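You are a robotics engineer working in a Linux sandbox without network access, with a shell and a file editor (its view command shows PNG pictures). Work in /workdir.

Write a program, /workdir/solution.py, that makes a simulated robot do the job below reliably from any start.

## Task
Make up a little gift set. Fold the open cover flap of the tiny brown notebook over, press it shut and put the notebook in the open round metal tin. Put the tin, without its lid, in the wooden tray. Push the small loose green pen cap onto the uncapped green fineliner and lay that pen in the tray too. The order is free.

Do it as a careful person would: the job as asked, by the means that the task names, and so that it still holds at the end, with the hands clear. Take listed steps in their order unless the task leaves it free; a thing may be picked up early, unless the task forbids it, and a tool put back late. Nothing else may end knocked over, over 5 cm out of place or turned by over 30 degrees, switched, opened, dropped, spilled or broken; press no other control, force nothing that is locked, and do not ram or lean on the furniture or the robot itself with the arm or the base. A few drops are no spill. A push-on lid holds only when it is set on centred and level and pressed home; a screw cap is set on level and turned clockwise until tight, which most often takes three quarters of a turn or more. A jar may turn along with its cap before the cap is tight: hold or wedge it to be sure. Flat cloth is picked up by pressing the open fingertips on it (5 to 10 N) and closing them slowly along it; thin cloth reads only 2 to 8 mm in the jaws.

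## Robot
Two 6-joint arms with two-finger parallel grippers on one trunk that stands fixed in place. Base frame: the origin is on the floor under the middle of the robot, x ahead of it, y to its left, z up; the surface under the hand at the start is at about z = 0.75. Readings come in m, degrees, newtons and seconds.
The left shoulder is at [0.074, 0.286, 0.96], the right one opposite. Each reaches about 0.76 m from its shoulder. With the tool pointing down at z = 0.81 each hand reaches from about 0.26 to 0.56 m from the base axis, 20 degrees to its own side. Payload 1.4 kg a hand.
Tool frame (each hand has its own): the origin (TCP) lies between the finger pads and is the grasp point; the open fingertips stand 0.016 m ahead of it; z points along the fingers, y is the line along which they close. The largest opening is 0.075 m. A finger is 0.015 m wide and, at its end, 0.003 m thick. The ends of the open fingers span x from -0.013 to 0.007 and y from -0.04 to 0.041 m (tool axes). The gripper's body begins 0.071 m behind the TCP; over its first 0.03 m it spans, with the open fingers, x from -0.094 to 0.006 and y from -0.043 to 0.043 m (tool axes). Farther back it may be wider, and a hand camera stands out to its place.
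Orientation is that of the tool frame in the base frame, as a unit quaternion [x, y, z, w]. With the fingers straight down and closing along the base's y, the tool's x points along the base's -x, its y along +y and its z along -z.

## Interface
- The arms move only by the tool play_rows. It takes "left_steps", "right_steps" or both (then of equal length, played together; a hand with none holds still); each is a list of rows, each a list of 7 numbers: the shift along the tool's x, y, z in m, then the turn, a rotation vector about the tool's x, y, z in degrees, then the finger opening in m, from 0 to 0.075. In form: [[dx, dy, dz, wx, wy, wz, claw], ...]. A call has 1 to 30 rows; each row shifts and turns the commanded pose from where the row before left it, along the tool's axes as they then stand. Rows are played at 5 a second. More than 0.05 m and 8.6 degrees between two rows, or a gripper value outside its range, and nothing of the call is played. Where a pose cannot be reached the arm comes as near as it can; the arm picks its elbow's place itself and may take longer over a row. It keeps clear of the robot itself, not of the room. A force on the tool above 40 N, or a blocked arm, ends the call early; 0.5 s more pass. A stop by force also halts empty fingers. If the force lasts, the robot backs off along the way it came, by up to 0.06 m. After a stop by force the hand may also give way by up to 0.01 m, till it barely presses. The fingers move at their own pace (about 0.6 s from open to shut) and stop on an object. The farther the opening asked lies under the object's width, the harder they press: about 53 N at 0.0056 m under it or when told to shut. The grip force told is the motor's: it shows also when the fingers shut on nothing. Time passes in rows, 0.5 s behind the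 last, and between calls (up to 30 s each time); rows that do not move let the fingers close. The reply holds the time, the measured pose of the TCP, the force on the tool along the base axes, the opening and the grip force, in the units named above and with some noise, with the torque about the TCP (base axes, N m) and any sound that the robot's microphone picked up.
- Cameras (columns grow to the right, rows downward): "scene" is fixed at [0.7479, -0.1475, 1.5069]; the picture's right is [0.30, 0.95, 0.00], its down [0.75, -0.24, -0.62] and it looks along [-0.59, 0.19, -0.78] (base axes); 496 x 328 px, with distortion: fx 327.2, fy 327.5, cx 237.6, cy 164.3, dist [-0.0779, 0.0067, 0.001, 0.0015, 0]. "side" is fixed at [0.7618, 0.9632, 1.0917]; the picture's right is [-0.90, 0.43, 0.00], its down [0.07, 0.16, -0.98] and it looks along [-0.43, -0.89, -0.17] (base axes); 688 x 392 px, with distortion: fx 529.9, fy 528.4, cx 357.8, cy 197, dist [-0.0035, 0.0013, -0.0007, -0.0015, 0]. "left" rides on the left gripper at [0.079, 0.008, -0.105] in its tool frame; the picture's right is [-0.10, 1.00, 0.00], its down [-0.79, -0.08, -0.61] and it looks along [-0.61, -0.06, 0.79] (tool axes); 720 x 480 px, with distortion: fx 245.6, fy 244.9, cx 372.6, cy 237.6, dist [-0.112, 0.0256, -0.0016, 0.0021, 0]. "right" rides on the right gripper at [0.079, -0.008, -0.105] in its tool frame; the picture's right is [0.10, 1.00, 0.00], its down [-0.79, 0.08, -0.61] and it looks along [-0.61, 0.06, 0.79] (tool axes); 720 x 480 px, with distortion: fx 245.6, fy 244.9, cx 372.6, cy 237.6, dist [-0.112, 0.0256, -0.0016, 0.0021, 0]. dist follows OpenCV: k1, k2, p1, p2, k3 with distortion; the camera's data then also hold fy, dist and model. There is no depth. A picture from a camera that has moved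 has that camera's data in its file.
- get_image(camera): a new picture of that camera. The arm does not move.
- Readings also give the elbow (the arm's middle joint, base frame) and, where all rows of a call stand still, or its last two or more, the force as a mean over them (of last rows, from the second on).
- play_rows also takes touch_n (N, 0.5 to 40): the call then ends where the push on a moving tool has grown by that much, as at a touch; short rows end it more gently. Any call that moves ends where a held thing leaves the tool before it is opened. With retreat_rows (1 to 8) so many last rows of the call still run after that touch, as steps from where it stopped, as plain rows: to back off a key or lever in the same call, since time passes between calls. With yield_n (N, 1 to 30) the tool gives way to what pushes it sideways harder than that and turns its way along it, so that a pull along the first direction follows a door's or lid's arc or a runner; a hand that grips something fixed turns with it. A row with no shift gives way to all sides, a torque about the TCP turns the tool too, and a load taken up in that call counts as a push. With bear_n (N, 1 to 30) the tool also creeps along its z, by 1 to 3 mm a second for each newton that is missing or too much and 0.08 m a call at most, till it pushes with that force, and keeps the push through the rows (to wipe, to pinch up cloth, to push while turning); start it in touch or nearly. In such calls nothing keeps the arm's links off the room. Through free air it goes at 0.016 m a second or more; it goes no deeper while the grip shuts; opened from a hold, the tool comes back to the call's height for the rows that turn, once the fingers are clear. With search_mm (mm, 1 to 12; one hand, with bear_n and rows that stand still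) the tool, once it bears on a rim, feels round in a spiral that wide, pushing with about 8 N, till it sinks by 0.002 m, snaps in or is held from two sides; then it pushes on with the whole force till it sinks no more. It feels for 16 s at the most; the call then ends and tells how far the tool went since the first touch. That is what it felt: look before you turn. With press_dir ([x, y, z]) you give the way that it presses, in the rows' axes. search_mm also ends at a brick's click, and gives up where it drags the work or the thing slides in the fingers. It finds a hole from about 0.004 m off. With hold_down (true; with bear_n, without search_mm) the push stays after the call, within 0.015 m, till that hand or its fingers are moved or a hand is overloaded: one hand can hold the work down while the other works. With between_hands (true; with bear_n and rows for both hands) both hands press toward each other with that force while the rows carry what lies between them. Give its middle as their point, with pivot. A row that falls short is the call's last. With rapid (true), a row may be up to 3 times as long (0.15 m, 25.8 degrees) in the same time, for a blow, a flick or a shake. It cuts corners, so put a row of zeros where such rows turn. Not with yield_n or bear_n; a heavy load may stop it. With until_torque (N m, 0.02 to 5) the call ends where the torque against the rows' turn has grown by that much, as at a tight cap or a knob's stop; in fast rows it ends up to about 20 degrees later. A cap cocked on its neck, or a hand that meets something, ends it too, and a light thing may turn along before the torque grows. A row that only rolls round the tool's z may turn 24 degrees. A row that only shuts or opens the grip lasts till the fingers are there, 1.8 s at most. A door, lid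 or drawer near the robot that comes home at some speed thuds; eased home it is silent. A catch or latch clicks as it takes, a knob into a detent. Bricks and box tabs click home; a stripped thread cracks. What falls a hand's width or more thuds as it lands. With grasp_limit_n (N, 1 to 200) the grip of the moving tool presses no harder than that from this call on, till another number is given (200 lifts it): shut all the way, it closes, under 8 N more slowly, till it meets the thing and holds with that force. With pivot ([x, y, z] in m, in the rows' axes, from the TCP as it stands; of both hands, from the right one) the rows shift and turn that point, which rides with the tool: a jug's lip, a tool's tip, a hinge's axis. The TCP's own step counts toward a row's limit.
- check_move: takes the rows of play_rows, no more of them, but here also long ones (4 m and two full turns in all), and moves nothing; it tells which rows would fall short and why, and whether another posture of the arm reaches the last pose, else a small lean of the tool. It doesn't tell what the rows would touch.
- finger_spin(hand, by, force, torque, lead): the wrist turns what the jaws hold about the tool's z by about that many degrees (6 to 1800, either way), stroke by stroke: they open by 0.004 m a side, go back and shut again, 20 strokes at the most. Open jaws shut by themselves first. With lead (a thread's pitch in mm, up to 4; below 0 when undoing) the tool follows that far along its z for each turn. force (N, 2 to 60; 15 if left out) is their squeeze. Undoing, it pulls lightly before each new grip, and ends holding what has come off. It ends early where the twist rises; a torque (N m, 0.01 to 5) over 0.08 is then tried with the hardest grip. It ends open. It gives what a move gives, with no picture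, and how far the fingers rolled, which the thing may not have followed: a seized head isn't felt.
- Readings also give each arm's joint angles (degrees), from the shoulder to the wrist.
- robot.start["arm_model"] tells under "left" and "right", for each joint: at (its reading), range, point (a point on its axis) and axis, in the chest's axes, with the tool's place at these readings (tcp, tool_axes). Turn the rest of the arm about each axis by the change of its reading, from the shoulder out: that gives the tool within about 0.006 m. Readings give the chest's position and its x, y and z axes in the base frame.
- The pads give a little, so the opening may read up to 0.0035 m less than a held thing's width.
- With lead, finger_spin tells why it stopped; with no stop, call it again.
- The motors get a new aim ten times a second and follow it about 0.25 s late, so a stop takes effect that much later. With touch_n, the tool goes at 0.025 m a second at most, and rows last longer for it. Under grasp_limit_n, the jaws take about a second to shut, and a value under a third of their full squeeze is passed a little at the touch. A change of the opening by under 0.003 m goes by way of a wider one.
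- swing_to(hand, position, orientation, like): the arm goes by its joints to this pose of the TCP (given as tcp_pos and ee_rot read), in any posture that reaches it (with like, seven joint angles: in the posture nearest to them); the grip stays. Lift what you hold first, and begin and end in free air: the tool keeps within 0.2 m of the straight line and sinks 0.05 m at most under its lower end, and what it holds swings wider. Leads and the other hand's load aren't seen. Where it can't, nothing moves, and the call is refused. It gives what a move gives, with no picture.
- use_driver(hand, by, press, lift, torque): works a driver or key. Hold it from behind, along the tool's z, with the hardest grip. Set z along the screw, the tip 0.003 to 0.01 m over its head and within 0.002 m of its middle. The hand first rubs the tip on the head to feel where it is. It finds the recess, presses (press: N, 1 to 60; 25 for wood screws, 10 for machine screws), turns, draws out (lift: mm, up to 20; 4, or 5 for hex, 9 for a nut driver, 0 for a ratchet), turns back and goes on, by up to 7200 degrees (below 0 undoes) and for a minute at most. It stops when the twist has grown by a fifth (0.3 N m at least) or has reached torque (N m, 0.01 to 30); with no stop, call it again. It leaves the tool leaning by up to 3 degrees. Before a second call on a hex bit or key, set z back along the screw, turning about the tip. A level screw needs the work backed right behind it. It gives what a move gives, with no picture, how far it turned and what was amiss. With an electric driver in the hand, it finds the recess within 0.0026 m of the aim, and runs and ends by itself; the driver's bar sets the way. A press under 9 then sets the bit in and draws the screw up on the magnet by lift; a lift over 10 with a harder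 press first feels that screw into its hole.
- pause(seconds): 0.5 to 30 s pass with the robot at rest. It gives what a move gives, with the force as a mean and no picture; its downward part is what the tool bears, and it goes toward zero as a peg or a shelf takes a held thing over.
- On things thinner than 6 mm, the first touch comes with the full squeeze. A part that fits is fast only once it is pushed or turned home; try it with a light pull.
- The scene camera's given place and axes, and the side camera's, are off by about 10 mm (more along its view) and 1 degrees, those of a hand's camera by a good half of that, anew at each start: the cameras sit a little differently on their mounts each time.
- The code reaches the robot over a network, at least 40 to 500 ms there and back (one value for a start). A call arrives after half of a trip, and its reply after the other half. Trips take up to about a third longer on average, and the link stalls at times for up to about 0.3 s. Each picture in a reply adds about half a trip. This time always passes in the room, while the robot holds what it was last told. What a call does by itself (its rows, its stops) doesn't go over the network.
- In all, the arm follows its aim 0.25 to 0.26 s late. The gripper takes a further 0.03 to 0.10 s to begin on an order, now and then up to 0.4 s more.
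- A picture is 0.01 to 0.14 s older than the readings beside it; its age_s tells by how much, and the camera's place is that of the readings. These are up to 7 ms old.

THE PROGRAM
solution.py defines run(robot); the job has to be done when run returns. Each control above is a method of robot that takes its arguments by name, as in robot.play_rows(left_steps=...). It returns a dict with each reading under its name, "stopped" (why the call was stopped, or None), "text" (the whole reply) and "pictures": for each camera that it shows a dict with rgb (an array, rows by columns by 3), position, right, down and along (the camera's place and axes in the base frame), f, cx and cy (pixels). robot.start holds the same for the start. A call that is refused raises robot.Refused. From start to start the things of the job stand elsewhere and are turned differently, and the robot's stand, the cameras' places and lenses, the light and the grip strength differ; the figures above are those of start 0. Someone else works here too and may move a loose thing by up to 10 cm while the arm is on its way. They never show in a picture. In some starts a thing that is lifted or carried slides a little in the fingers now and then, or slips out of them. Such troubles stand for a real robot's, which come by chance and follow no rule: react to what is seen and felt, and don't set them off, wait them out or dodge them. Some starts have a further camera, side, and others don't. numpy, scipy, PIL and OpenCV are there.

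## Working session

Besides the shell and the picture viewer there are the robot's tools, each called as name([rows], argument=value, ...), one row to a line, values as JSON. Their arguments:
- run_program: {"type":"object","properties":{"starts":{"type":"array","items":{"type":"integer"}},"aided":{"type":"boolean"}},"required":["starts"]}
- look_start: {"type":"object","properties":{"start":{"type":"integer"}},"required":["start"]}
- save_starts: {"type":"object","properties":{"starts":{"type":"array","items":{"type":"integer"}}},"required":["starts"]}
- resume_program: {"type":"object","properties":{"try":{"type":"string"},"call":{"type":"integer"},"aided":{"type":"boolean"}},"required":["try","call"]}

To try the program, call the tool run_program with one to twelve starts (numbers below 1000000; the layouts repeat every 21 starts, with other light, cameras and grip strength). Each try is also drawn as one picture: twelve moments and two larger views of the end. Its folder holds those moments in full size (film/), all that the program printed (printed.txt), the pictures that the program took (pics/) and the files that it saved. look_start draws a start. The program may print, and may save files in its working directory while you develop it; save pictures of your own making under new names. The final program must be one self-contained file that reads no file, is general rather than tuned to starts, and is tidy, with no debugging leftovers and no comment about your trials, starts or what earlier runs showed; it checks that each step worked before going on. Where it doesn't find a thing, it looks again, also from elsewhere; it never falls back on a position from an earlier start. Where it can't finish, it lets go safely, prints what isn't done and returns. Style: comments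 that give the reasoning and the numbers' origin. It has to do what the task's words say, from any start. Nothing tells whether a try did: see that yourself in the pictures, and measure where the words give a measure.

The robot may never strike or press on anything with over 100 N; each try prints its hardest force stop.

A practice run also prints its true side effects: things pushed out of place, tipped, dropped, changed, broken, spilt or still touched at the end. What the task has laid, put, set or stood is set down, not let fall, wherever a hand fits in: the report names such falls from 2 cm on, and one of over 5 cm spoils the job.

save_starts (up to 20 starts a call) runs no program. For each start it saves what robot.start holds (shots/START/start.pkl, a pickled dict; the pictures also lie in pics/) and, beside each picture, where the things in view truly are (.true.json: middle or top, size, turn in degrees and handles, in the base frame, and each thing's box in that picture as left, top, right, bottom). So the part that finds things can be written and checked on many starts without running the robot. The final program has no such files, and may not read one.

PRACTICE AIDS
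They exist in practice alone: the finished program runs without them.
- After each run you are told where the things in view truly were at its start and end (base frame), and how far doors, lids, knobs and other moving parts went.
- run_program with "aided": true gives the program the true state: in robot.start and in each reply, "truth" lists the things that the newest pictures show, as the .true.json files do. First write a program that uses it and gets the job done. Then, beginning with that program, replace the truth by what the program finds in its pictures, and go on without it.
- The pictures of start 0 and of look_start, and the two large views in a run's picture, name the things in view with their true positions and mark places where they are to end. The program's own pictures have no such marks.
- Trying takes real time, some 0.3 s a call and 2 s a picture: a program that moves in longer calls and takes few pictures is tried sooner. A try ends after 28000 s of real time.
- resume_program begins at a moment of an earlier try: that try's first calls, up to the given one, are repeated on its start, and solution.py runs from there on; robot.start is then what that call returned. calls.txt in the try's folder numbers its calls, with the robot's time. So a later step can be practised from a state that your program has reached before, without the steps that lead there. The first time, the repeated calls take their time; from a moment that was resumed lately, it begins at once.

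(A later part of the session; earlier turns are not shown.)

```bash
cd /workdir && sed -n 420,800p solution.py
```

```text
    across = unit(np.cross(middle, points[0]))
    flat = points @ np.transpose([across, np.cross(middle, across)]) / np.maximum(points @ middle, 1e-3)[:, None]
    return points[cv2.convexHull(flat.astype(np.float32), returnPoints=False)[:, 0]]


def silhouette(view, lumps):
    """The pixels that the lumps cover, and their number with those beyond the picture's border."""
    drawn = np.zeros(np.add(view.rgb.shape[:2], 400), np.uint8)
    for lump in lumps:
        corners = contour(apply(inverse(view.camera), lump))
        if corners[:, 2].max() < 0:
            continue
        edges = np.linspace(corners, np.roll(corners, -1, axis=0), 8, endpoint=False, axis=1)     # the lens bends them
        cv2.fillPoly(drawn, [(16 * (view.pixels_of_local(np.vstack(edges)) + 200)).astype(np.int32)], 1, shift=4)
    return drawn[200:-200, 200:-200] > 0, drawn.sum()


def fit(shape, guess, outline, spread, angle, angle_spread):
    """Move a shape from a guess till its silhouette meets the outline. spread tells how far off
    the guess may be: three shifts along the frame's axes, three turns about the thing's own.
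    A shape that is a function has an angle, too. Returns the pose, the angle and the misfit."""
    scale = np.r_[spread, angle_spread]
    loose = scale > 0

    def state(x):
        change = np.zeros(7)
        change[loose] = x * scale[loose]
        return pose(guess[:3, 3] + change[:3], guess[:3, :3] @ turn(change[3:6])), angle + change[6]

    def residuals(x):
        pixels = outline.misses(placed(shape, *state(x)))
        # Misses of more than a pixel count ever less: a shadow or a neighbour may have bitten in.
        return np.r_[np.sign(pixels) * np.sqrt(np.log1p(pixels ** 2) + 0.1 * np.abs(pixels) ** 1.5), x]

    best = least_squares(residuals, np.zeros(loose.sum()), max_nfev=25, ftol=1e-3, diff_step=1e-4)
    return (*state(best.x), best.cost)


def placed(shape, T, angle=0.0):
    return [apply(T, lump) for lump in (shape(angle) if callable(shape) else shape)]


# ---------------------------------------------------------------- finding things

class Kind:
    """What a thing looks like: its colour, its shape, and how high its frame lies over the desk.
    For a shape that can open, also how far it is expected to be open, and by how much that may vary.
    For one with a clip, how far that may lie rolled to a side."""

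    def __init__(self, name, colour, shape, rest, angle=0.0, leeway=0.0, roll=0.0):
        self.name, self.colour, self.shape, self.rest = name, colour, shape, rest
        self.angle, self.leeway, self.roll = angle, leeway, roll
        points = np.vstack(placed(shape, np.eye(4), angle))
        self.middle, self.size = (points.min(axis=0) + points.max(axis=0)) / 2, np.ptp(points, axis=0)

    def beside(self, points):
        """How far points in its own frame lie outside its footprint (below zero: inside)."""
        if self is TIN:
            return np.linalg.norm(points[..., :2], axis=-1) - TIN_RADIUS
        beyond = np.abs(points[..., :2] - self.middle[:2]) - self.size[:2] / 2
        return np.linalg.norm(np.maximum(beyond, 0), axis=-1) + np.minimum(beyond.max(axis=-1), 0)

    @property
    def footprint(self):
        """Points round its edge, in its own frame."""
        ring = np.array([level(angle) for angle in np.radians(np.arange(0, 360, 15))])
        if self is not TIN:
            ring /= np.abs(ring).max(axis=1, keepdims=True)
        return (self.middle + ring * self.size / 2) * [1, 1, 0]


BARE_PEN = Kind("pen", "green", PEN, PEN_RADIUS)
LOOSE_CAP = Kind("cap", "green", CAP, CAP_RADIUS, roll=0.7)
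CAPPED_PEN = Kind("capped pen", "green", PEN + CAP, CAP_RADIUS, roll=0.7)
OPEN_BOOK = Kind("open notebook", "notebook", book_shape, 0.0, np.radians(130), 0.3)
SHUT_BOOK = Kind("shut notebook", "brown", book_shape, 0.0, 0.0, 0.05)
WOODEN_TRAY = Kind("tray", "wood", TRAY, 0.0)
TIN = Kind("tin", None, [lathe((0, TIN_RADIUS), (TIN_HEIGHT, TIN_RADIUS))[:, ::-1]], 0.0)


class Sighting:
    """A thing as one picture shows it. The score (0 to 1) tells how well its shape fits."""

    def __init__(self, kind, view, T, score, in_sight, angle=0.0, outline=None):
        self.kind, self.view, self.pose, self.angle, self.outline = kind, view, T, angle, outline
        self.score, self.in_sight = score, in_sight

    @property
    def middle(self):
        return apply(self.pose, self.kind.middle)

    @property
    def distance(self):
        return np.linalg.norm(self.middle - self.view.camera[:3, 3])


def within_reach(point):
    return 0.1 < point[0] < 0.8 and abs(point[1]) < 0.55


def best_fit(view, kind, patch, guesses, spread):
    """The best fit to a patch from any of these guesses. A clip may lie on top or to either side."""
    outline = Outline(view, patch, kind.colour)
    rolls = [pose(R=turn([angle, 0, 0])) for angle in ((-1.3, 0, 1.3) if kind.roll else (0,))]
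    T, angle, _ = min((fit(kind.shape, guess @ roll, outline, spread, kind.angle, kind.leeway)
                       for guess in guesses for roll in rolls), key=lambda one: one[2])
    return Sighting(kind, view, T, *outline.agreement(placed(kind.shape, T, angle)), angle, outline)


def sightings(view, kind, support=TABLE, doubt=0.002):
    """Whatever in the picture has this kind's colour and shape and lies at this height, best
    first. doubt (m) is how far the camera's height may be off."""
    if kind is TIN:
        return tin_sightings(view, support, doubt)
    found, height = [], support + kind.rest
    for patch in blobs(view, kind.colour):
        flat = view.on_plane(patch[::1 + len(patch) // 300], height + kind.middle[2])
        centre, sides, slant = cv2.minAreaRect(flat[:, :2].astype(np.float32))
        if not (within_reach(centre) and 0.55 < max(sides) / kind.size[:2].max() < 1.7):
            continue
        yaw = np.radians(slant + 90 * (sides[1] > sides[0]))
        yaws = [yaw, yaw + np.pi] if kind.colour == "green" else [yaw]
        if kind is OPEN_BOOK:       # the white page lies across the spine from the brown cover
            white = view.colours.white[patch[:, 1], patch[:, 0]][::1 + len(patch) // 300]
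            if not 0.05 < white.mean() < 0.9:
                continue
            yaws = [heading(flat[white].mean(axis=0) - flat[~white].mean(axis=0)) - np.pi / 2]
        guesses = [pose([*centre, height], turn(UP * yaw)) @ pose(-kind.middle * [1, 1, 0]) for yaw in yaws]
        seen = best_fit(view, kind, patch, guesses, [0.02, 0.02, doubt / 3, kind.roll, 0, 0.3])
        if seen.score > 0.75 and seen.in_sight > 0.6 and abs(seen.pose[2, 3] - height) < 0.004 + 2 * doubt:
            found.append(seen)
    return sorted(found, key=lambda seen: -seen.score)


def track(view, kind, guess, spread, least_score=0.6):
    """A thing that is about where it is expected, though fingers may cut it in two; else None."""
    expected = silhouette(view, placed(kind.shape, guess, kind.angle))[0]
    expected = cv2.dilate(expected.astype(np.uint8), np.ones((21, 21)))
    patches = [patch for patch in blobs(view, kind.colour, 12) if expected[patch[:, 1], patch[:, 0]].mean() > 0.3]
    if not patches:
        return None
    patches = [patch for patch in patches if len(patch) > 0.08 * max(map(len, patches))]
    seen = best_fit(view, kind, np.vstack(patches), [guess], spread)
    return seen if seen.score > least_score else None


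def page_beside(seen):
    """Whether white paper lies beside what looks like the shut notebook: then it is the open cover."""
    strips = np.array([[(x, side * y, BOOK_TOP) for x in (-0.012, 0, 0.012) for y in (0.026, 0.031, 0.036)] for side in (-1, 1)])
    values = sample(seen.view.values, seen.view.pixels(apply(seen.pose, strips)))
    return Colours(values).white.mean(axis=1).max() > 0.5


class Rim:
    """Finds the tin. It mirrors what is round it and has no steady colour, but its rolled rim is a
    bright line, and a border in tint: less blue than the mat and less red than the tray."""

    SPOKES = np.array([level(angle) for angle in np.radians(np.arange(0, 360, 5))])

    def __init__(self, view):
        self.view = view
        values = cv2.GaussianBlur(view.values, (0, 0), 0.7) + 0.05
        self.layers = np.dstack([np.log(values[..., 0] + values[..., 1]), np.log(values[..., 2] / values[..., 0]),
                                 ~view.covered]).astype(np.float32)

    def suspects(self, support):
        """Poses at which the picture, laid flat at the rim's height, has a circle of its size."""
        cell = 0.002
        x, y = np.meshgrid(np.arange(0.06, 0.8, cell), np.arange(-0.55, 0.55, cell))
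        grid = np.stack([x, y, np.full_like(x, support)], axis=-1)
        flat = cv2.GaussianBlur(sample(self.layers, self.view.pixels(grid + UP * TIN_HEIGHT)), (0, 0), 0.7)
        down, right = np.gradient(flat[..., :2], axis=(0, 1))
        edges = np.mean((right + 1j * down) ** 2 / (right ** 2 + down ** 2 + 0.04 ** 2), axis=2)    # either sign counts
        offsets = cell * (np.arange(-24, 25) + 1j * np.arange(-24, 25)[:, None])
        ring = np.exp(-0.5 * ((np.abs(offsets) - TIN_RADIUS) / cell) ** 2)
        votes = fftconvolve(edges * flat[..., 2], ring / ring.sum() * np.exp(-2j * np.angle(offsets)), "same").real
        for _ in range(3):
            peak = np.unravel_index(votes.argmax(), votes.shape)
            if votes[peak] > 0.15:
                yield pose(grid[peak])
            votes[np.linalg.norm(grid - grid[peak], axis=2) < 0.012] = 0

    def scores(self, poses):
        """How much of a rim shows at each pose (0 to 1), and what share of it is in sight."""
        pixel = np.linalg.norm(poses[0, :3, 3] - self.view.camera[:3, 3]) / self.view.matrix[0, 0]
        radii = TIN_RADIUS - 0.0005 + (0.001 + 2 * pixel) * np.array([-1, 0, 1])      # the rim is 2 mm wide
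        points = np.vstack(radii[:, None, None] * self.SPOKES) + UP * TIN_HEIGHT
        found = sample(self.layers, self.view.pixels(carried(poses, points))).reshape(len(poses), 3, -1, 3)
        light, tint, shown = found.transpose(3, 1, 0, 2)
        line = np.tanh(np.maximum(0, light[1] - 0.7 * light[::2].max(axis=0) - 0.3 * light[::2].min(axis=0)) / 0.3)
        border = np.tanh(np.abs(tint[2] - tint[1]) / 0.25)
        shown = shown.min(axis=0) > 0.99
        return np.sum(shown * (line + border) / 2, axis=1) / np.maximum(shown.sum(axis=1), 30), shown.mean(axis=1)

    def settle(self, guess, moves):
        """The best pose near a guess, searched on ever finer grids. Each move is a shift and a turn
        in the tin's own axes, as far as it may go either way; the score pays a little for each."""
        steps = np.stack(np.meshgrid(*[np.linspace(-1, 1, 9)] * len(moves)), axis=-1).reshape(-1, len(moves))
        best = np.zeros(len(moves))
        for scale in (1, 0.3, 0.1):
            shares = best + scale * steps
            changes = shares @ moves
            poses = np.tile(np.eye(4), (len(shares), 1, 1))
            poses[:, :3, 3], poses[:, :3, :3] = changes[:, :3] + UP * TIN_HEIGHT, turn(changes[:, 3:])
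            poses = guess @ poses @ pose(-UP * TIN_HEIGHT)
            scores, in_sight = self.scores(poses)
            pick = np.argmax(scores - 0.03 * np.sum(shares ** 2, axis=1))
            best = shares[pick]
        return Sighting(TIN, self.view, poses[pick], scores[pick], in_sight[pick])


def tin_sightings(view, support, doubt, *expected):
    rim, found = Rim(view), []
    for guess in expected or rim.suspects(support):
        ray = apply(guess, UP * TIN_HEIGHT) - view.camera[:3, 3]
        seen = rim.settle(guess, np.c_[[[0.005, 0, 0], [0, 0.005, 0], doubt * ray / ray[2]], np.zeros((3, 3))])
        floor = Colours(sample(view.values, view.pixels(apply(seen.pose, 0.7 * TIN_RADIUS * Rim.SPOKES + UP * TIN_HEIGHT))))
        if seen.score > 0.5 and (floor.mat | floor.green).mean() < 0.2:
            found.append(seen)
    return sorted(found, key=lambda seen: -seen.score)


# ---------------------------------------------------------------- calibration

# Where the gripper itself stands in a hand's picture (pixels), with room for the mount's error.
GRIPPER_IN_VIEW = np.array([[270, 190], [470, 190], [580, 330], [540, 480], [190, 480], [140, 330]])


def features(view):
    """SIFT points as rays in the camera's axes: once from the picture as it is, and once from the
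    picture laid flat on the desk, where things look alike from very different sides."""
    grey = cv2.cvtColor(view.rgb, cv2.COLOR_RGB2GRAY)
    mask = cv2.fillPoly(np.full(grey.shape, 255, np.uint8), [GRIPPER_IN_VIEW], 0)
    x, y = np.meshgrid(np.arange(0.05, 1.0, 0.0012), np.arange(-0.7, 0.6, 0.0012))
    source = view.pixels(np.stack([x, y, np.full_like(x, TABLE + 0.005)], axis=-1)).astype(np.float32)
    flat_mask = cv2.erode(sample(mask, source), np.ones((15, 15))) // 255
    sift = cv2.SIFT_create(1200, contrastThreshold=0.015, enable_precise_upscale=True)
    sets = []
    for image, allowed in ((grey, mask), (sample(grey, source), flat_mask)):
        points, descriptors = sift.detectAndCompute(image, allowed)
        if len(points) < 10:
            sets.append(None)
            continue
        pixels = np.array([point.pt for point in points])
        sets.append((view.local_rays(pixels if image is grey else sample(source, pixels)),
                     unit(descriptors).astype(np.float32)))
    return sets


def shared_rays(first, second):
    """Pairs of rays to the same points in two pictures that agree on one camera move."""
    pairs = [np.zeros((0, 2, 3))]
    for a, b in zip(first, second):
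        if a and b:
            distance = 2 - 2 * a[1] @ b[1].T
            rows = np.arange(len(distance))
            best, runner_up = np.argpartition(distance, 1, axis=1)[:, :2].T
            clear = distance[rows, best] < 0.7 ** 2 * distance[rows, runner_up]     # Lowe's ratio
            keep = clear & (distance.argmin(axis=0)[best] == rows)
            pairs.append(np.stack([a[0][keep], b[0][best[keep]]], axis=1))
    pairs = np.concatenate(pairs)
    if len(pairs) < 12:
        return pairs[:0]
    flat = pairs[:, :, :2] / pairs[:, :, 2:]
    agree = cv2.findEssentialMat(flat[:, 0].copy(), flat[:, 1].copy(), np.eye(3), cv2.RANSAC, 0.999, 0.006)[1]
    return pairs[:0] if agree is None or agree.sum() < 10 else pairs[agree.ravel() > 0]


def fingertips(views):
    """Pixels of the two open fingertips: the peaks of the black shapes that stay in every picture."""
    still = np.median([view.rgb.max(axis=2) for view in views], axis=0).astype(np.float32)
    column, row = np.round(views[0].matrix[:2, 2]).astype(int)
    tips = []
    for left in (column - 125, column - 5):
        part = still[row - 75:row + 20, left:left + 120]
        # Eight times enlarged, the half-way grey gives the outline to a fraction of a pixel.
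        large = cv2.resize(part, None, fx=8, fy=8, interpolation=cv2.INTER_CUBIC)
        dark = large < (np.percentile(part, 2) + np.median(part)) / 2
        labels, stats = cv2.connectedComponentsWithStats(dark.astype(np.uint8))[1:3]
        rows, columns = np.nonzero(labels == 1 + stats[1:, cv2.CC_STAT_AREA].argmax())
        peak = np.array([columns[rows < rows.min() + 12].mean(), rows.min()])
        tips.append((peak - 3.5) / 8 + [left, row - 75])
    return np.array(tips)


def calibrate(arms, views):
    """Find each arm's errors: rays to the same point must meet, rays to the things must meet at
    their known heights, and the fingertips must stand in the pictures where the sheet's measures
    of the tool put them."""
    found = [features(view) for view in views]
    links = [(i, j, shared_rays(found[i], found[j])) for i in range(len(views)) for j in range(i)]
    first = np.concatenate([[i] * len(pairs) for i, _, pairs in links]).astype(int)
    second = np.concatenate([[j] * len(pairs) for _, j, pairs in links]).astype(int)
    rays = np.concatenate([pairs for _, _, pairs in links])
    own = [[view for view in views if view.side == arm.side] for arm in arms]
    tips = [fingertips(some) for some in own]
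    # The corner of each fingertip nearest the camera, half-way through its 3 mm.
    corners = np.array([[0.007, -OPEN / 2 - 0.0015, 0], [0.007, OPEN / 2 + 0.0015, 0]])
    for arm, some in zip(arms, own):
        mean = np.mean([view.mount for view in some], axis=0)
        arm.mount = pose(mean[:3, 3], Rotation.from_matrix(mean[:3, :3]).as_matrix())
    count, marks = 2 * Errors.COUNT, []

    def misses(x):
        """By what angle each pair of rays misses, and each ray its thing; by how many pixels each fingertip."""
        tip_misses = []
        for arm, some, seen, values in zip(arms, own, tips, x[:count].reshape(2, -1)):
            arm.errors = Errors(values)
            for view in some:
                view.correct(arm.errors, arm.mount)
            tip_misses.append(some[0].pixels(apply(some[0].tool, corners)) - seen)
        cameras = np.array([view.camera for view in views])
        a = np.einsum("nij,nj->ni", cameras[first, :3, :3], rays[:, 0])
        b = np.einsum("nij,nj->ni", cameras[second, :3, :3], rays[:, 1])
        base = cameras[second, :3, 3] - cameras[first, :3, 3]
        across_a, across_b = np.cross(base, a), np.cross(base, b)
        scale = np.sqrt(np.sum(across_a ** 2 + across_b ** 2, axis=1))
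        places = x[count:].reshape(-1, 2)
        mark_misses = [unit(apply(inverse(view.camera), [*places[thing], height])) - ray
                       for view, ray, thing, height in marks]
        return np.sum(across_a * b, axis=1) / scale, np.ravel(mark_misses), np.ravel(tip_misses)

    def residuals(x, tolerance):
        pairs, things, pixels = misses(x)
        # Cauchy's loss: wrong pairs, and things that were moved meanwhile, count for little.
        pairs, things = [np.sign(miss) * np.sqrt(np.log1p((miss / tolerance) ** 2)) for miss in (pairs, things)]
        return np.r_[pairs, 3 * things, 4 * pixels, 2 * x[:count]]

    def improved(x, tolerances):
        for tolerance in tolerances:    # rad; 0.002 is half a pixel
            x = least_squares(residuals, x, args=(tolerance,), x_scale="jac", max_nfev=10, ftol=1e-4).x
        misses(x)
        return x

    x = improved(np.zeros(count), (0.03, 0.006))
    for kind in (BARE_PEN, LOOSE_CAP, OPEN_BOOK, WOODEN_TRAY, TIN):
        seen = [one for view in views for one in sightings(view, kind, doubt=0.02)[:1] if one.in_sight > 0.85]
        if len(seen) > 2:
            mark = UP * TIN_HEIGHT if kind is TIN else kind.middle       # the tin is seen by its rim
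            marks += [(one.view, unit(apply(inverse(one.view.camera) @ one.pose, mark)), (len(x) - count) // 2,
                       TABLE + kind.rest + mark[2]) for one in seen]
            x = np.r_[x, np.median([one.middle[:2] for one in seen], axis=0)]
    x = improved(x, (0.015, 0.005, 0.002))
    pairs, things, pixels = misses(x)
    return np.count_nonzero(np.abs(pairs) < 0.003)


# ---------------------------------------------------------------- moving

# How far a command has to lead each joint before it overcomes its friction and moves.
FRICTION = np.radians([0.22, 0.7, 0.35, 0.2, 0.3, 0.25])
GAINS = np.array([80, 80, 80, 10, 10, 10])      # N m per rad of that lead: the force readings against it
STIFFNESS = 400     # N per m that a command lies under the tool

# The robot refuses to bring these points of fingers, body, wrist and camera within 0.04 m of the
# plate that its arms stand on. Points and plate were fitted to the answers of check_move.
GUARDED = np.vstack([box((0, 0), (-0.037, 0.037), [-0.015]), box((-0.085, -0.002), (-0.052, 0.052), [-0.075]),
                     box((-0.06, -0.03), (-0.015, 0.015), (-0.14, -0.2)), [[0.03, 0, -0.14], [0.09, 0, -0.14]]])


def gap_to_robot(tools):
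    """How much nearer to the plate, or to the posts on it, a hand in each of these poses may come."""
    x, _, z = np.moveaxis(carried(tools, GUARDED), -1, 0)
    return np.minimum(np.hypot(np.maximum(x - 0.135, 0), np.maximum(z - 0.845, 0)), x - 0.05).min(axis=-1) - 0.04


class Arm:
    """One arm. Goals are true poses of the point between the fingertips."""

    def __init__(self, rig, side):
        self.rig, self.side = rig, side
        self.sign = 1 if side == "left" else -1
        self.chain = Chain(rig.reading["arm_model"][side], np.array(rig.reading["chest position"]))
        self.errors, self.mount = Errors(), None
        self.command = self.read
        self.opening = OPEN
        self.swing, self.last_angle = 0.0, self.q[0]
        self.astray = False                     # whether a move was cut short, which leaves the command unsure
        self.wariness = 0.0                     # more distance from the robot itself, once a move was refused
        self.load, self.grasp = None, None      # the kind of thing held, and the tool's pose in its frame
```

```bash
cd /workdir && sed -n 800,1200p solution.py
```

```text
    def value(self, name):
        return np.array(self.rig.reading[f"{self.side}_{name}"])

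    @property
    def q(self):
        return np.radians(self.value("joint angles"))[JOINTS]

    @property
    def read(self):
        return pose(self.value("tcp_pos"), Rotation.from_quat(self.value("ee_rot")).as_matrix()) @ pose(UP * TIP)

    @property
    def pose(self):
        return self.errors.correction(self.chain.forward(self.q), self.swing) @ self.read

    @property
    def load_pose(self):
        return self.pose @ inverse(self.grasp)

    @property
    def width(self):
        return float(self.value("gripper_width"))

    @property
    def force(self):
        return self.value("mean force" if f"{self.side}_mean force" in self.rig.reading else "force")

    def note_swing(self):
        """Follow which side of its play the first joint leans on."""
        self.swing = np.clip(self.swing + (self.q[0] - self.last_angle) / 0.002, -1, 1)
        self.last_angle = self.q[0]

    def joints_for(self, goal):
        """The readings that go with a true pose."""
        q = self.chain.posture(goal)
        for _ in range(3):
            q = self.chain.posture(inverse(self.errors.correction(self.chain.forward(q), 0)) @ goal)
        return q

    def strain(self, tools):
        """What each of these poses costs: zero if it is easy, infinite if it leaves no room for the last
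        corrections. The elbow counts as at its end at 30 degrees, 5 mm short of full reach."""
        q = self.chain.posture(pose(-self.errors.base) @ tools) - self.errors.offsets
        low, high = self.chain.limits.T.copy()
        low[2] = np.radians(30)
        room = np.degrees(np.minimum(q - low, high - q))
        cost, possible = np.full(room.shape[:-1], np.inf), room.min(axis=-1) > 5
        gap = np.minimum(gap_to_robot(self.chain.tools(q[possible])), gap_to_robot(tools[possible]) + 0.015) - self.wariness
        cost[possible] = (np.sum(np.maximum(0, (25 - room[possible]) / 12) ** 2, axis=-1)
                          + np.where(gap > 0.006, np.maximum(0, (0.035 - gap) / 0.006) ** 2, np.inf))
        return cost

    def rows_through(self, commands):
        """Rows that take the command through these poses. They are steps of the TCP in its own axes,
        of at most 0.05 m and 8.6 degrees."""
        rows = []
        for command in commands:
            step = pose(UP * TIP) @ inverse(self.command) @ command @ pose(-UP * TIP)
            shift, angles = step[:3, 3], rotvec(step[:3, :3])
            count = int(max(np.linalg.norm(shift) / 0.049, np.linalg.norm(angles) / np.radians(8.5))) + 1
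            rows += [(np.r_[shift @ turn(angles * part / count), np.degrees(angles)] / count).tolist() + [self.opening]
                     for part in range(count)]
            self.command = command
        return rows

    def path(self, goal, speed):
        """Commands that take the tool along a straight line, bent round the robot itself, each joint led by
        its friction. The tool turns as its joints would turn it, so the wrist never passes the end of its range."""
        q_start, q_end = self.chain.posture(self.read), self.joints_for(goal)
        start, end = self.read, self.chain.tools(q_end)
        sweep = np.abs(q_end - q_start)
        sweep = sweep[0] + abs(np.sum((q_end - q_start)[1:4])) + sweep[4] + sweep[5]
        count = int(max(np.linalg.norm((end - start)[:3, 3]) / (0.2 * speed), sweep / np.radians(7))) + 1    # 0.2 s a row
        commands, q, lead = [], q_start, 0.0
        for share in np.arange(1, count + 1) / count:
            T = pose((start + share * (end - start))[:3, 3], self.chain.tools(q_start + share * (q_end - q_start))[:3, :3])
            wanted = min(0.025 + self.wariness, (1 - share) * gap_to_robot(start) + share * gap_to_robot(end))
            while gap_to_robot(T) < wanted - 0.002:
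                T[0, 3] += 0.002
            q, before = self.chain.posture(T), q
            lead = np.clip(lead + 3 * (q - before), -FRICTION, FRICTION)
            commands.append(self.chain.tools(np.clip(q + lead, *self.chain.limits.T)))
        return commands

    def play(self, commands, rest=0, **options):
        rows = self.rows_through(list(commands))
        rows += [[0.0] * 6 + [self.opening]] * rest
        return self.rig.play({self: rows}, **options)

    def move(self, goal, speed=0.18, rest=0, **options):
        return self.play(self.path(goal, speed), rest, **options)

    @property
    def jacobian(self):
        T, points, axes = self.chain.forward(self.q)
        return np.vstack([np.cross(axes, T[:3, 3] - points).T, axes.T])

    def pushing(self, command, force):
        """A command, led on by just what each joint needs for the tool to push with this much more force."""
        return self.chain.tools(self.chain.posture(command) + force @ self.jacobian[:3] / GAINS)

    def nudged(self, goal, free=True):
        """The command moved by what the tool lacks to a goal close by. A joint that has to move
        also gets most of its friction's lead at once, or it would stick for several steps."""
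        J = self.jacobian
        to_joints = np.linalg.solve(J.T @ J + 1e-4 * np.eye(6), J.T)
        lack = difference(goal, self.pose)
        needed, lead = to_joints @ lack, to_joints @ difference(self.command, self.read)
        slack = np.maximum(0, 0.7 * FRICTION - lead * np.sign(needed))
        step = 0.8 * lack + free * J @ (slack * np.clip(needed / np.radians(0.3), -1, 1))
        return pose(self.command[:3, 3] + step[:3], turn(step[3:]) @ self.command[:3, :3])

    def easing(self):
        """Commands that take a push off the tool, a little at a time."""
        back = difference(self.read, self.command)
        return [pose(self.command[:3, 3] + share * back[:3], turn(share * back[3:]) @ self.command[:3, :3])
                for share in np.arange(1, 9) / 8]

    def reach(self, goal, tolerance=0.0015, speed=0.1):
        """Move, then work off what friction and load have left. Tells whether the tool got there."""
        if np.abs(difference(goal, self.pose) / np.repeat([0.008, 0.05], 3)).max() > 1:
            self.move(goal, speed)
        for _ in range(8):
            if np.linalg.norm(goal[:3, 3] - self.pose[:3, 3]) < tolerance:
                return True
            self.play([self.nudged(goal)])
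        return False

    def lower(self, goal, below=0.005, press=1.6):
        """Come straight down toward a goal in small steps till something bears the tool with this
        force; returns how far over the goal that was. The force reading is too rough for this, but
        the arm is a soft spring: it falls behind its command by more than it did in free air."""
        free_lag = most_lag = 0.011     # what friction alone can cause
        moving = True
        for _ in range(40):
            height = self.pose[2, 3]
            if height < goal[2, 3] - below:
                break
            step = np.clip(moving * (height - goal[2, 3]) / 3, 0.003, 0.008)
            self.play([self.nudged(at_height(goal, height - step), moving)])
            moving, lag = self.pose[2, 3] < height - 0.4 * step, (self.read - self.command)[2, 3]
            if moving:
                free_lag = min(lag, most_lag)
            elif lag > (free_lag if height < goal[2, 3] + 0.006 else most_lag) + press / STIFFNESS:
                break
        return self.pose[2, 3] - goal[2, 3]

    def grip(self, opening, force=200):
        self.opening = opening
        self.play([], rest=5, grasp_limit_n=force)

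    def look(self):
        view = View(self.rig.robot.get_image(camera=self.side)["pictures"][self.side], self)
        return view


class Rig:
    """The robot, its newest readings and its two arms."""

    def __init__(self, robot):
        self.robot, self.reading = robot, robot.start
        self.left, self.right = Arm(self, "left"), Arm(self, "right")
        self.arms = [self.left, self.right]
        self.sounds = ""

    def other(self, arm):
        return self.right if arm is self.left else self.left

    def play(self, rows, **options):
        """Play rows for one arm or both. Whatever cuts them short is trouble."""
        count = max(map(len, rows.values()))
        padded = {arm: own + [[0.0] * 6 + [arm.opening]] * (count - len(own)) for arm, own in rows.items()}
        for first in range(0, count, 30):
            steps = {f"{arm.side}_steps": own[first:first + 30] for arm, own in padded.items()}
            try:
                self.reading = self.robot.play_rows(**steps, **options)
                reason = self.reading["stopped"] or next((key for key in self.reading if "out of reach" in key), None)
            except self.robot.Refused as refusal:
                reason = f"it was refused: {refusal}"
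            self.sounds += str(self.reading.get("heard") or "")
            for arm in self.arms:
                arm.note_swing()
            if reason:
                for arm in rows:
                    arm.astray = True
                    arm.wariness += 0.005 * ("robot's body" in self.reading["text"])
                    if count > 1:
                        arm.command = arm.read
                raise Trouble(f"the move ended early ({reason})")

    def regain(self):
        """Rows count from the last command. Where that is unsure, set it anew to where the hand is."""
        for arm in self.arms:
            if arm.astray:
                here = arm.read
                try:
                    self.reading = self.robot.swing_to(hand=arm.side, position=arm.value("tcp_pos").tolist(),
                                                       orientation=arm.value("ee_rot").tolist(),
                                                       like=arm.value("joint angles").tolist())
                    arm.command, arm.astray = here, False
                except self.robot.Refused:
                    print(f"The {arm.side} hand is too near the robot to be commanded anew.")


# Poses from which the left hand surveys the desk; the right hand's are their mirror images.
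# They spread over the working space and turn each wrist joint both ways, so that the errors can be
# told apart. x, y, height over the desk (m); yaw, pitch, roll (degrees).
SURVEY = [(0.36, 0.26, 0.20, 10, 0, 0), (0.48, 0.24, 0.13, -35, 15, -18), (0.44, 0.18, 0.19, -85, 0, 12),
          (0.34, 0.12, 0.10, -70, 18, 20), (0.32, 0.07, 0.17, -25, -4, -5), (0.44, 0.10, 0.09, 25, 5, -20),
          (0.52, 0.06, 0.16, 0, 22, 0), (0.43, 0.0, 0.09, -45, 7, 0), (0.36, -0.06, 0.14, -100, 15, 0),
          (0.40, -0.04, 0.19, 15, 8, -22)]


def parking_pose(arm):
    return pose([0.30, 0.40 * arm.sign, TABLE + 0.20], pointing_down(0.0))


def survey_poses(arm):
    for x, y, height, *angles in SURVEY:
        yaw, pitch, roll = np.radians(angles)
        yield pose([x, y * arm.sign, TABLE + height], pointing_down(yaw * arm.sign, pitch, roll * arm.sign))


def survey(rig):
    """Pictures of the desk from both hands. A pose that an arm fails to reach is left out."""
    def went(arm, goal):
        for speed in (0.18, 0.06):      # in a quick move the force reading may run away and stop the arm
            try:
                arm.move(goal, speed, rest=1)
                return True
            except Trouble as trouble:
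                print(f"While looking round: {trouble}.")
                rig.regain()
        return False

    views = []
    for arm in rig.arms:
        went(rig.other(arm), parking_pose(rig.other(arm)))
        views += [arm.look() for goal in survey_poses(arm) if went(arm, goal)]
    return views


# ---------------------------------------------------------------- planning

WALLS = {TIN: TIN_WALL, WOODEN_TRAY: TRAY_WALL}
CLUTTER_HEIGHT = 0.03   # taken for whatever else lies on the mat

# A finger, measured on pictures: height over its tip, how far it reaches toward the tool's -x, thickness.
FINGER = [(0.0, 0.0015, 0.002), (0.012, 0.011, 0.004), (0.027, 0.023, 0.0065), (0.05, 0.045, 0.015)]
BODY, CAMERA = box((-0.094, 0.006), (-0.05, 0.05), [-0.087]), box((0.065, 0.092), (-0.02, 0.02), [-0.11])


def fingers(opening):
    """The two fingers as lumps, in the tool's axes."""
    return [np.array([(x, side * (opening / 2 + y), -height) for height, back, thickness in FINGER
                      for x in (0.007, -back) for y in (0, thickness)]) for side in (-1, 1)]


def hand_points(opening):
    """Points on the outside of fingers, body and camera, in the tool's axes."""
    return np.vstack([*fingers(opening), BODY, CAMERA])


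def agreed_places(seen):
    """Of sightings in the order of time: the place on which most agree, as the nearest picture shows it.
    Then, if the thing was moved afterwards, its new place."""
    chosen = []
    while len(seen) > len(chosen):
        places = np.array([one.middle for one in seen])
        agree = np.linalg.norm(places - places[:, None], axis=2) < 0.015
        best = np.argmax(agree.sum(axis=1) - [one.distance for one in seen])
        chosen.append(seen[best])
        seen = [one for one in seen[np.flatnonzero(agree[best])[-1] + 1:]
                if 0.025 < np.linalg.norm(one.middle - places[best]) < 0.13]
    return chosen


class Desk:
    """Where the things of the job were last seen, and where the mat is bare."""

    CORNER, CELL = np.array([0.05, -0.6]), 0.004

    def __init__(self, views):
        self.poses, taken = {}, []
        for kind in (OPEN_BOOK, TIN, WOODEN_TRAY, BARE_PEN, LOOSE_CAP):
            seen = [one for view in views for one in sightings(view, kind, doubt=0.005) if one.in_sight > 0.85]
            for one in agreed_places(seen):
                self.note(kind, one.pose)
                taken.append((kind, self.poses[kind]))
        x, y = np.meshgrid(*(corner + self.CELL * np.arange(300) for corner in self.CORNER))
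        self.grid = grid = np.stack([x, y, np.full_like(x, TABLE)], axis=-1)
        votes = 0
        for view in views:
            ballot = cv2.fillPoly(2 * view.colours.mat.astype(np.float32) - 1, [GRIPPER_IN_VIEW], 0)
            votes = votes + sample(ballot, view.pixels(grid))
        labels, stats = cv2.connectedComponentsWithStats((votes > 0).astype(np.uint8), connectivity=4)[1:3]
        bare = labels == 1 + stats[1:, cv2.CC_STAT_AREA].argmax()
        mat = cv2.fillConvexPoly(np.zeros(bare.shape, np.uint8), cv2.convexHull(np.argwhere(bare)[:, ::-1]), 1) > 0
        for kind, T in taken:       # seen at a slant, a thing hides about its height of mat
            bare |= mat & (kind.beside(apply(inverse(T), grid)) < 0.008 + kind.middle[2] + kind.size[2] / 2)
        self.maps = {"edge": self.depth(mat)}
        self.maps["clutter"] = self.depth(bare | (self.maps["edge"] < 0.02))     # the mat's edge is ragged

    def depth(self, area):
        return self.CELL * cv2.distanceTransform(area.astype(np.uint8), cv2.DIST_L2, 5)

    def note_clutter(self, points):
        """Keep away from these points from now on."""
        for point in points:
            self.maps["clutter"] = np.minimum(self.maps["clutter"], np.linalg.norm((self.grid - point)[..., :2], axis=-1))

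    def distance_to(self, name, points):
        """How far points lie from the mat's "edge" or from the "clutter" on it."""
        column, row = np.moveaxis(np.clip((points[..., :2] - self.CORNER) / self.CELL + 0.5, 0, 299).astype(int), -1, 0)
        return self.maps[name][row, column]

    def holds(self, container, points):
        """Whether all these points lie over the container."""
        return container in self.poses and np.all(container.beside(apply(inverse(self.poses[container]), points)) < 0)

    def inside(self, kind, container):
        """Whether a thing lies within a container's walls, as near as pictures tell: the tin to 4 mm, smaller things to 7."""
        points = apply(inverse(self.poses[container]) @ self.poses[kind], kind.footprint)
        return container.beside(points).max() < (0.004 if kind is TIN else 0.007) - WALLS[container]

    def pose_of(self, states):
        return next((self.poses[kind] for kind in states if kind in self.poses), None)

    def riding_with(self, kind):
        """A thing, and what lies in it."""
        full = kind is TIN and SHUT_BOOK in self.poses and self.holds(TIN, self.poses[SHUT_BOOK][:3, 3])
        return [kind, SHUT_BOOK] if full else [kind]

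    def move(self, kind, T):
        """Note that a thing has come to this pose, with what lies in it."""
        riders = {one: T @ inverse(self.poses[kind]) @ self.poses[one] for one in self.riding_with(kind)[1:]}
        for one, new in {kind: T, **riders}.items():
            self.poses[one] = new
            self.note(one, new)

    def floor_under(self, kind, point):
        return (TABLE + TRAY_FLOOR * (kind is not WOODEN_TRAY and self.holds(WOODEN_TRAY, point))
                + TIN_FLOOR * (kind not in (TIN, WOODEN_TRAY) and self.holds(TIN, point)))

    def note(self, kind, T):
        """Keep a thing's pose, laid flat. One that looks alike both ways round keeps the way it had."""
        middle, yaw = apply(T, kind.middle * [1, 1, 0]), heading(T[:3, 0])
        if kind is TIN:
            yaw = 0.0
        elif kind in (SHUT_BOOK, WOODEN_TRAY) and self.poses.get(kind, T)[:3, 0] @ T[:3, 0] < 0:
            yaw += np.pi
        flat = pose(middle, turn(UP * yaw)) @ pose(-kind.middle)
        self.poses[kind] = at_height(flat, self.floor_under(kind, middle) + kind.rest)

    def room(self, points, ignoring):
        """How far points are from hitting anything. Tin and tray are walls round a hollow."""
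        room = np.maximum(self.distance_to("clutter", points), points[..., 2] - TABLE - CLUTTER_HEIGHT)
        for kind, T in self.poses.items():
            if kind is not ignoring:
                local = apply(inverse(T), points)
                beside = kind.beside(local)
                if kind in WALLS:
                    beside = np.maximum(beside, -beside - WALLS[kind])
                room = np.minimum(room, np.maximum(beside, local[..., 2] - kind.middle[2] - kind.size[2] / 2))
        return room

    def bare_round(self, points, ignoring):
        """How far the bare mat reaches round points."""
        bare = np.minimum(self.distance_to("edge", points), self.distance_to("clutter", points))
        for kind, T in self.poses.items():
            if kind not in ignoring:
                bare = np.minimum(bare, kind.beside(apply(inverse(T), points)))
        return bare

    def cost(self, arm, tools, opening, ignoring=None):
        """What it costs an arm to come down to each of these poses, in strain and in want of room."""
        if tools.size > 60000:      # a few thousand poses at a time keep the memory small
            return np.concatenate([self.cost(arm, half, opening, ignoring) for half in np.array_split(tools, 2)])
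        cost = np.maximum(arm.strain(tools), arm.strain(pose(UP * 0.05) @ tools))
        possible = np.isfinite(cost)
        if possible.any():
            room = self.room(carried(tools[possible], hand_points(opening)), ignoring).min(axis=-1)
            camera = carried(tools[possible], CAMERA).mean(axis=-2)     # behind x = 0.2 the robot's plate is in its view
            cost[possible] += crowding(room) + np.maximum(0, (0.2 - camera[:, 0]) / 0.015) ** 2
        return cost

    def free_places(self, kind, near):
        """Choices of where to lay a thing on the bare mat, near a point and well away from the desk's edge."""
        places = np.array([pose([x, y, TABLE + kind.rest], turn(UP * yaw)) @ pose(-kind.middle * [1, 1, 0])
                           for x in np.arange(0.24, 0.55, 0.02) for y in np.arange(-0.24, 0.25, 0.02) for yaw in YAWS[::2]])
        points = carried(places, kind.footprint)
        bare = self.bare_round(points, self.riding_with(kind)).min(axis=1)
        cost = (crowding(bare / 3) + crowding(self.distance_to("edge", points).min(axis=1) / 6)
                + 10 * np.linalg.norm(points.mean(axis=1)[:, :2] - near[:2], axis=1))
        return Choices(places, np.where(bare > 0.005, cost, np.inf)).best(2500)


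def crowding(room):
    """The cost of a gap. The hand is placed to about 2 mm, so 8 mm are free and no gap is very dear."""
    return np.maximum(0, (0.008 - room) / 0.0025) ** 2
```

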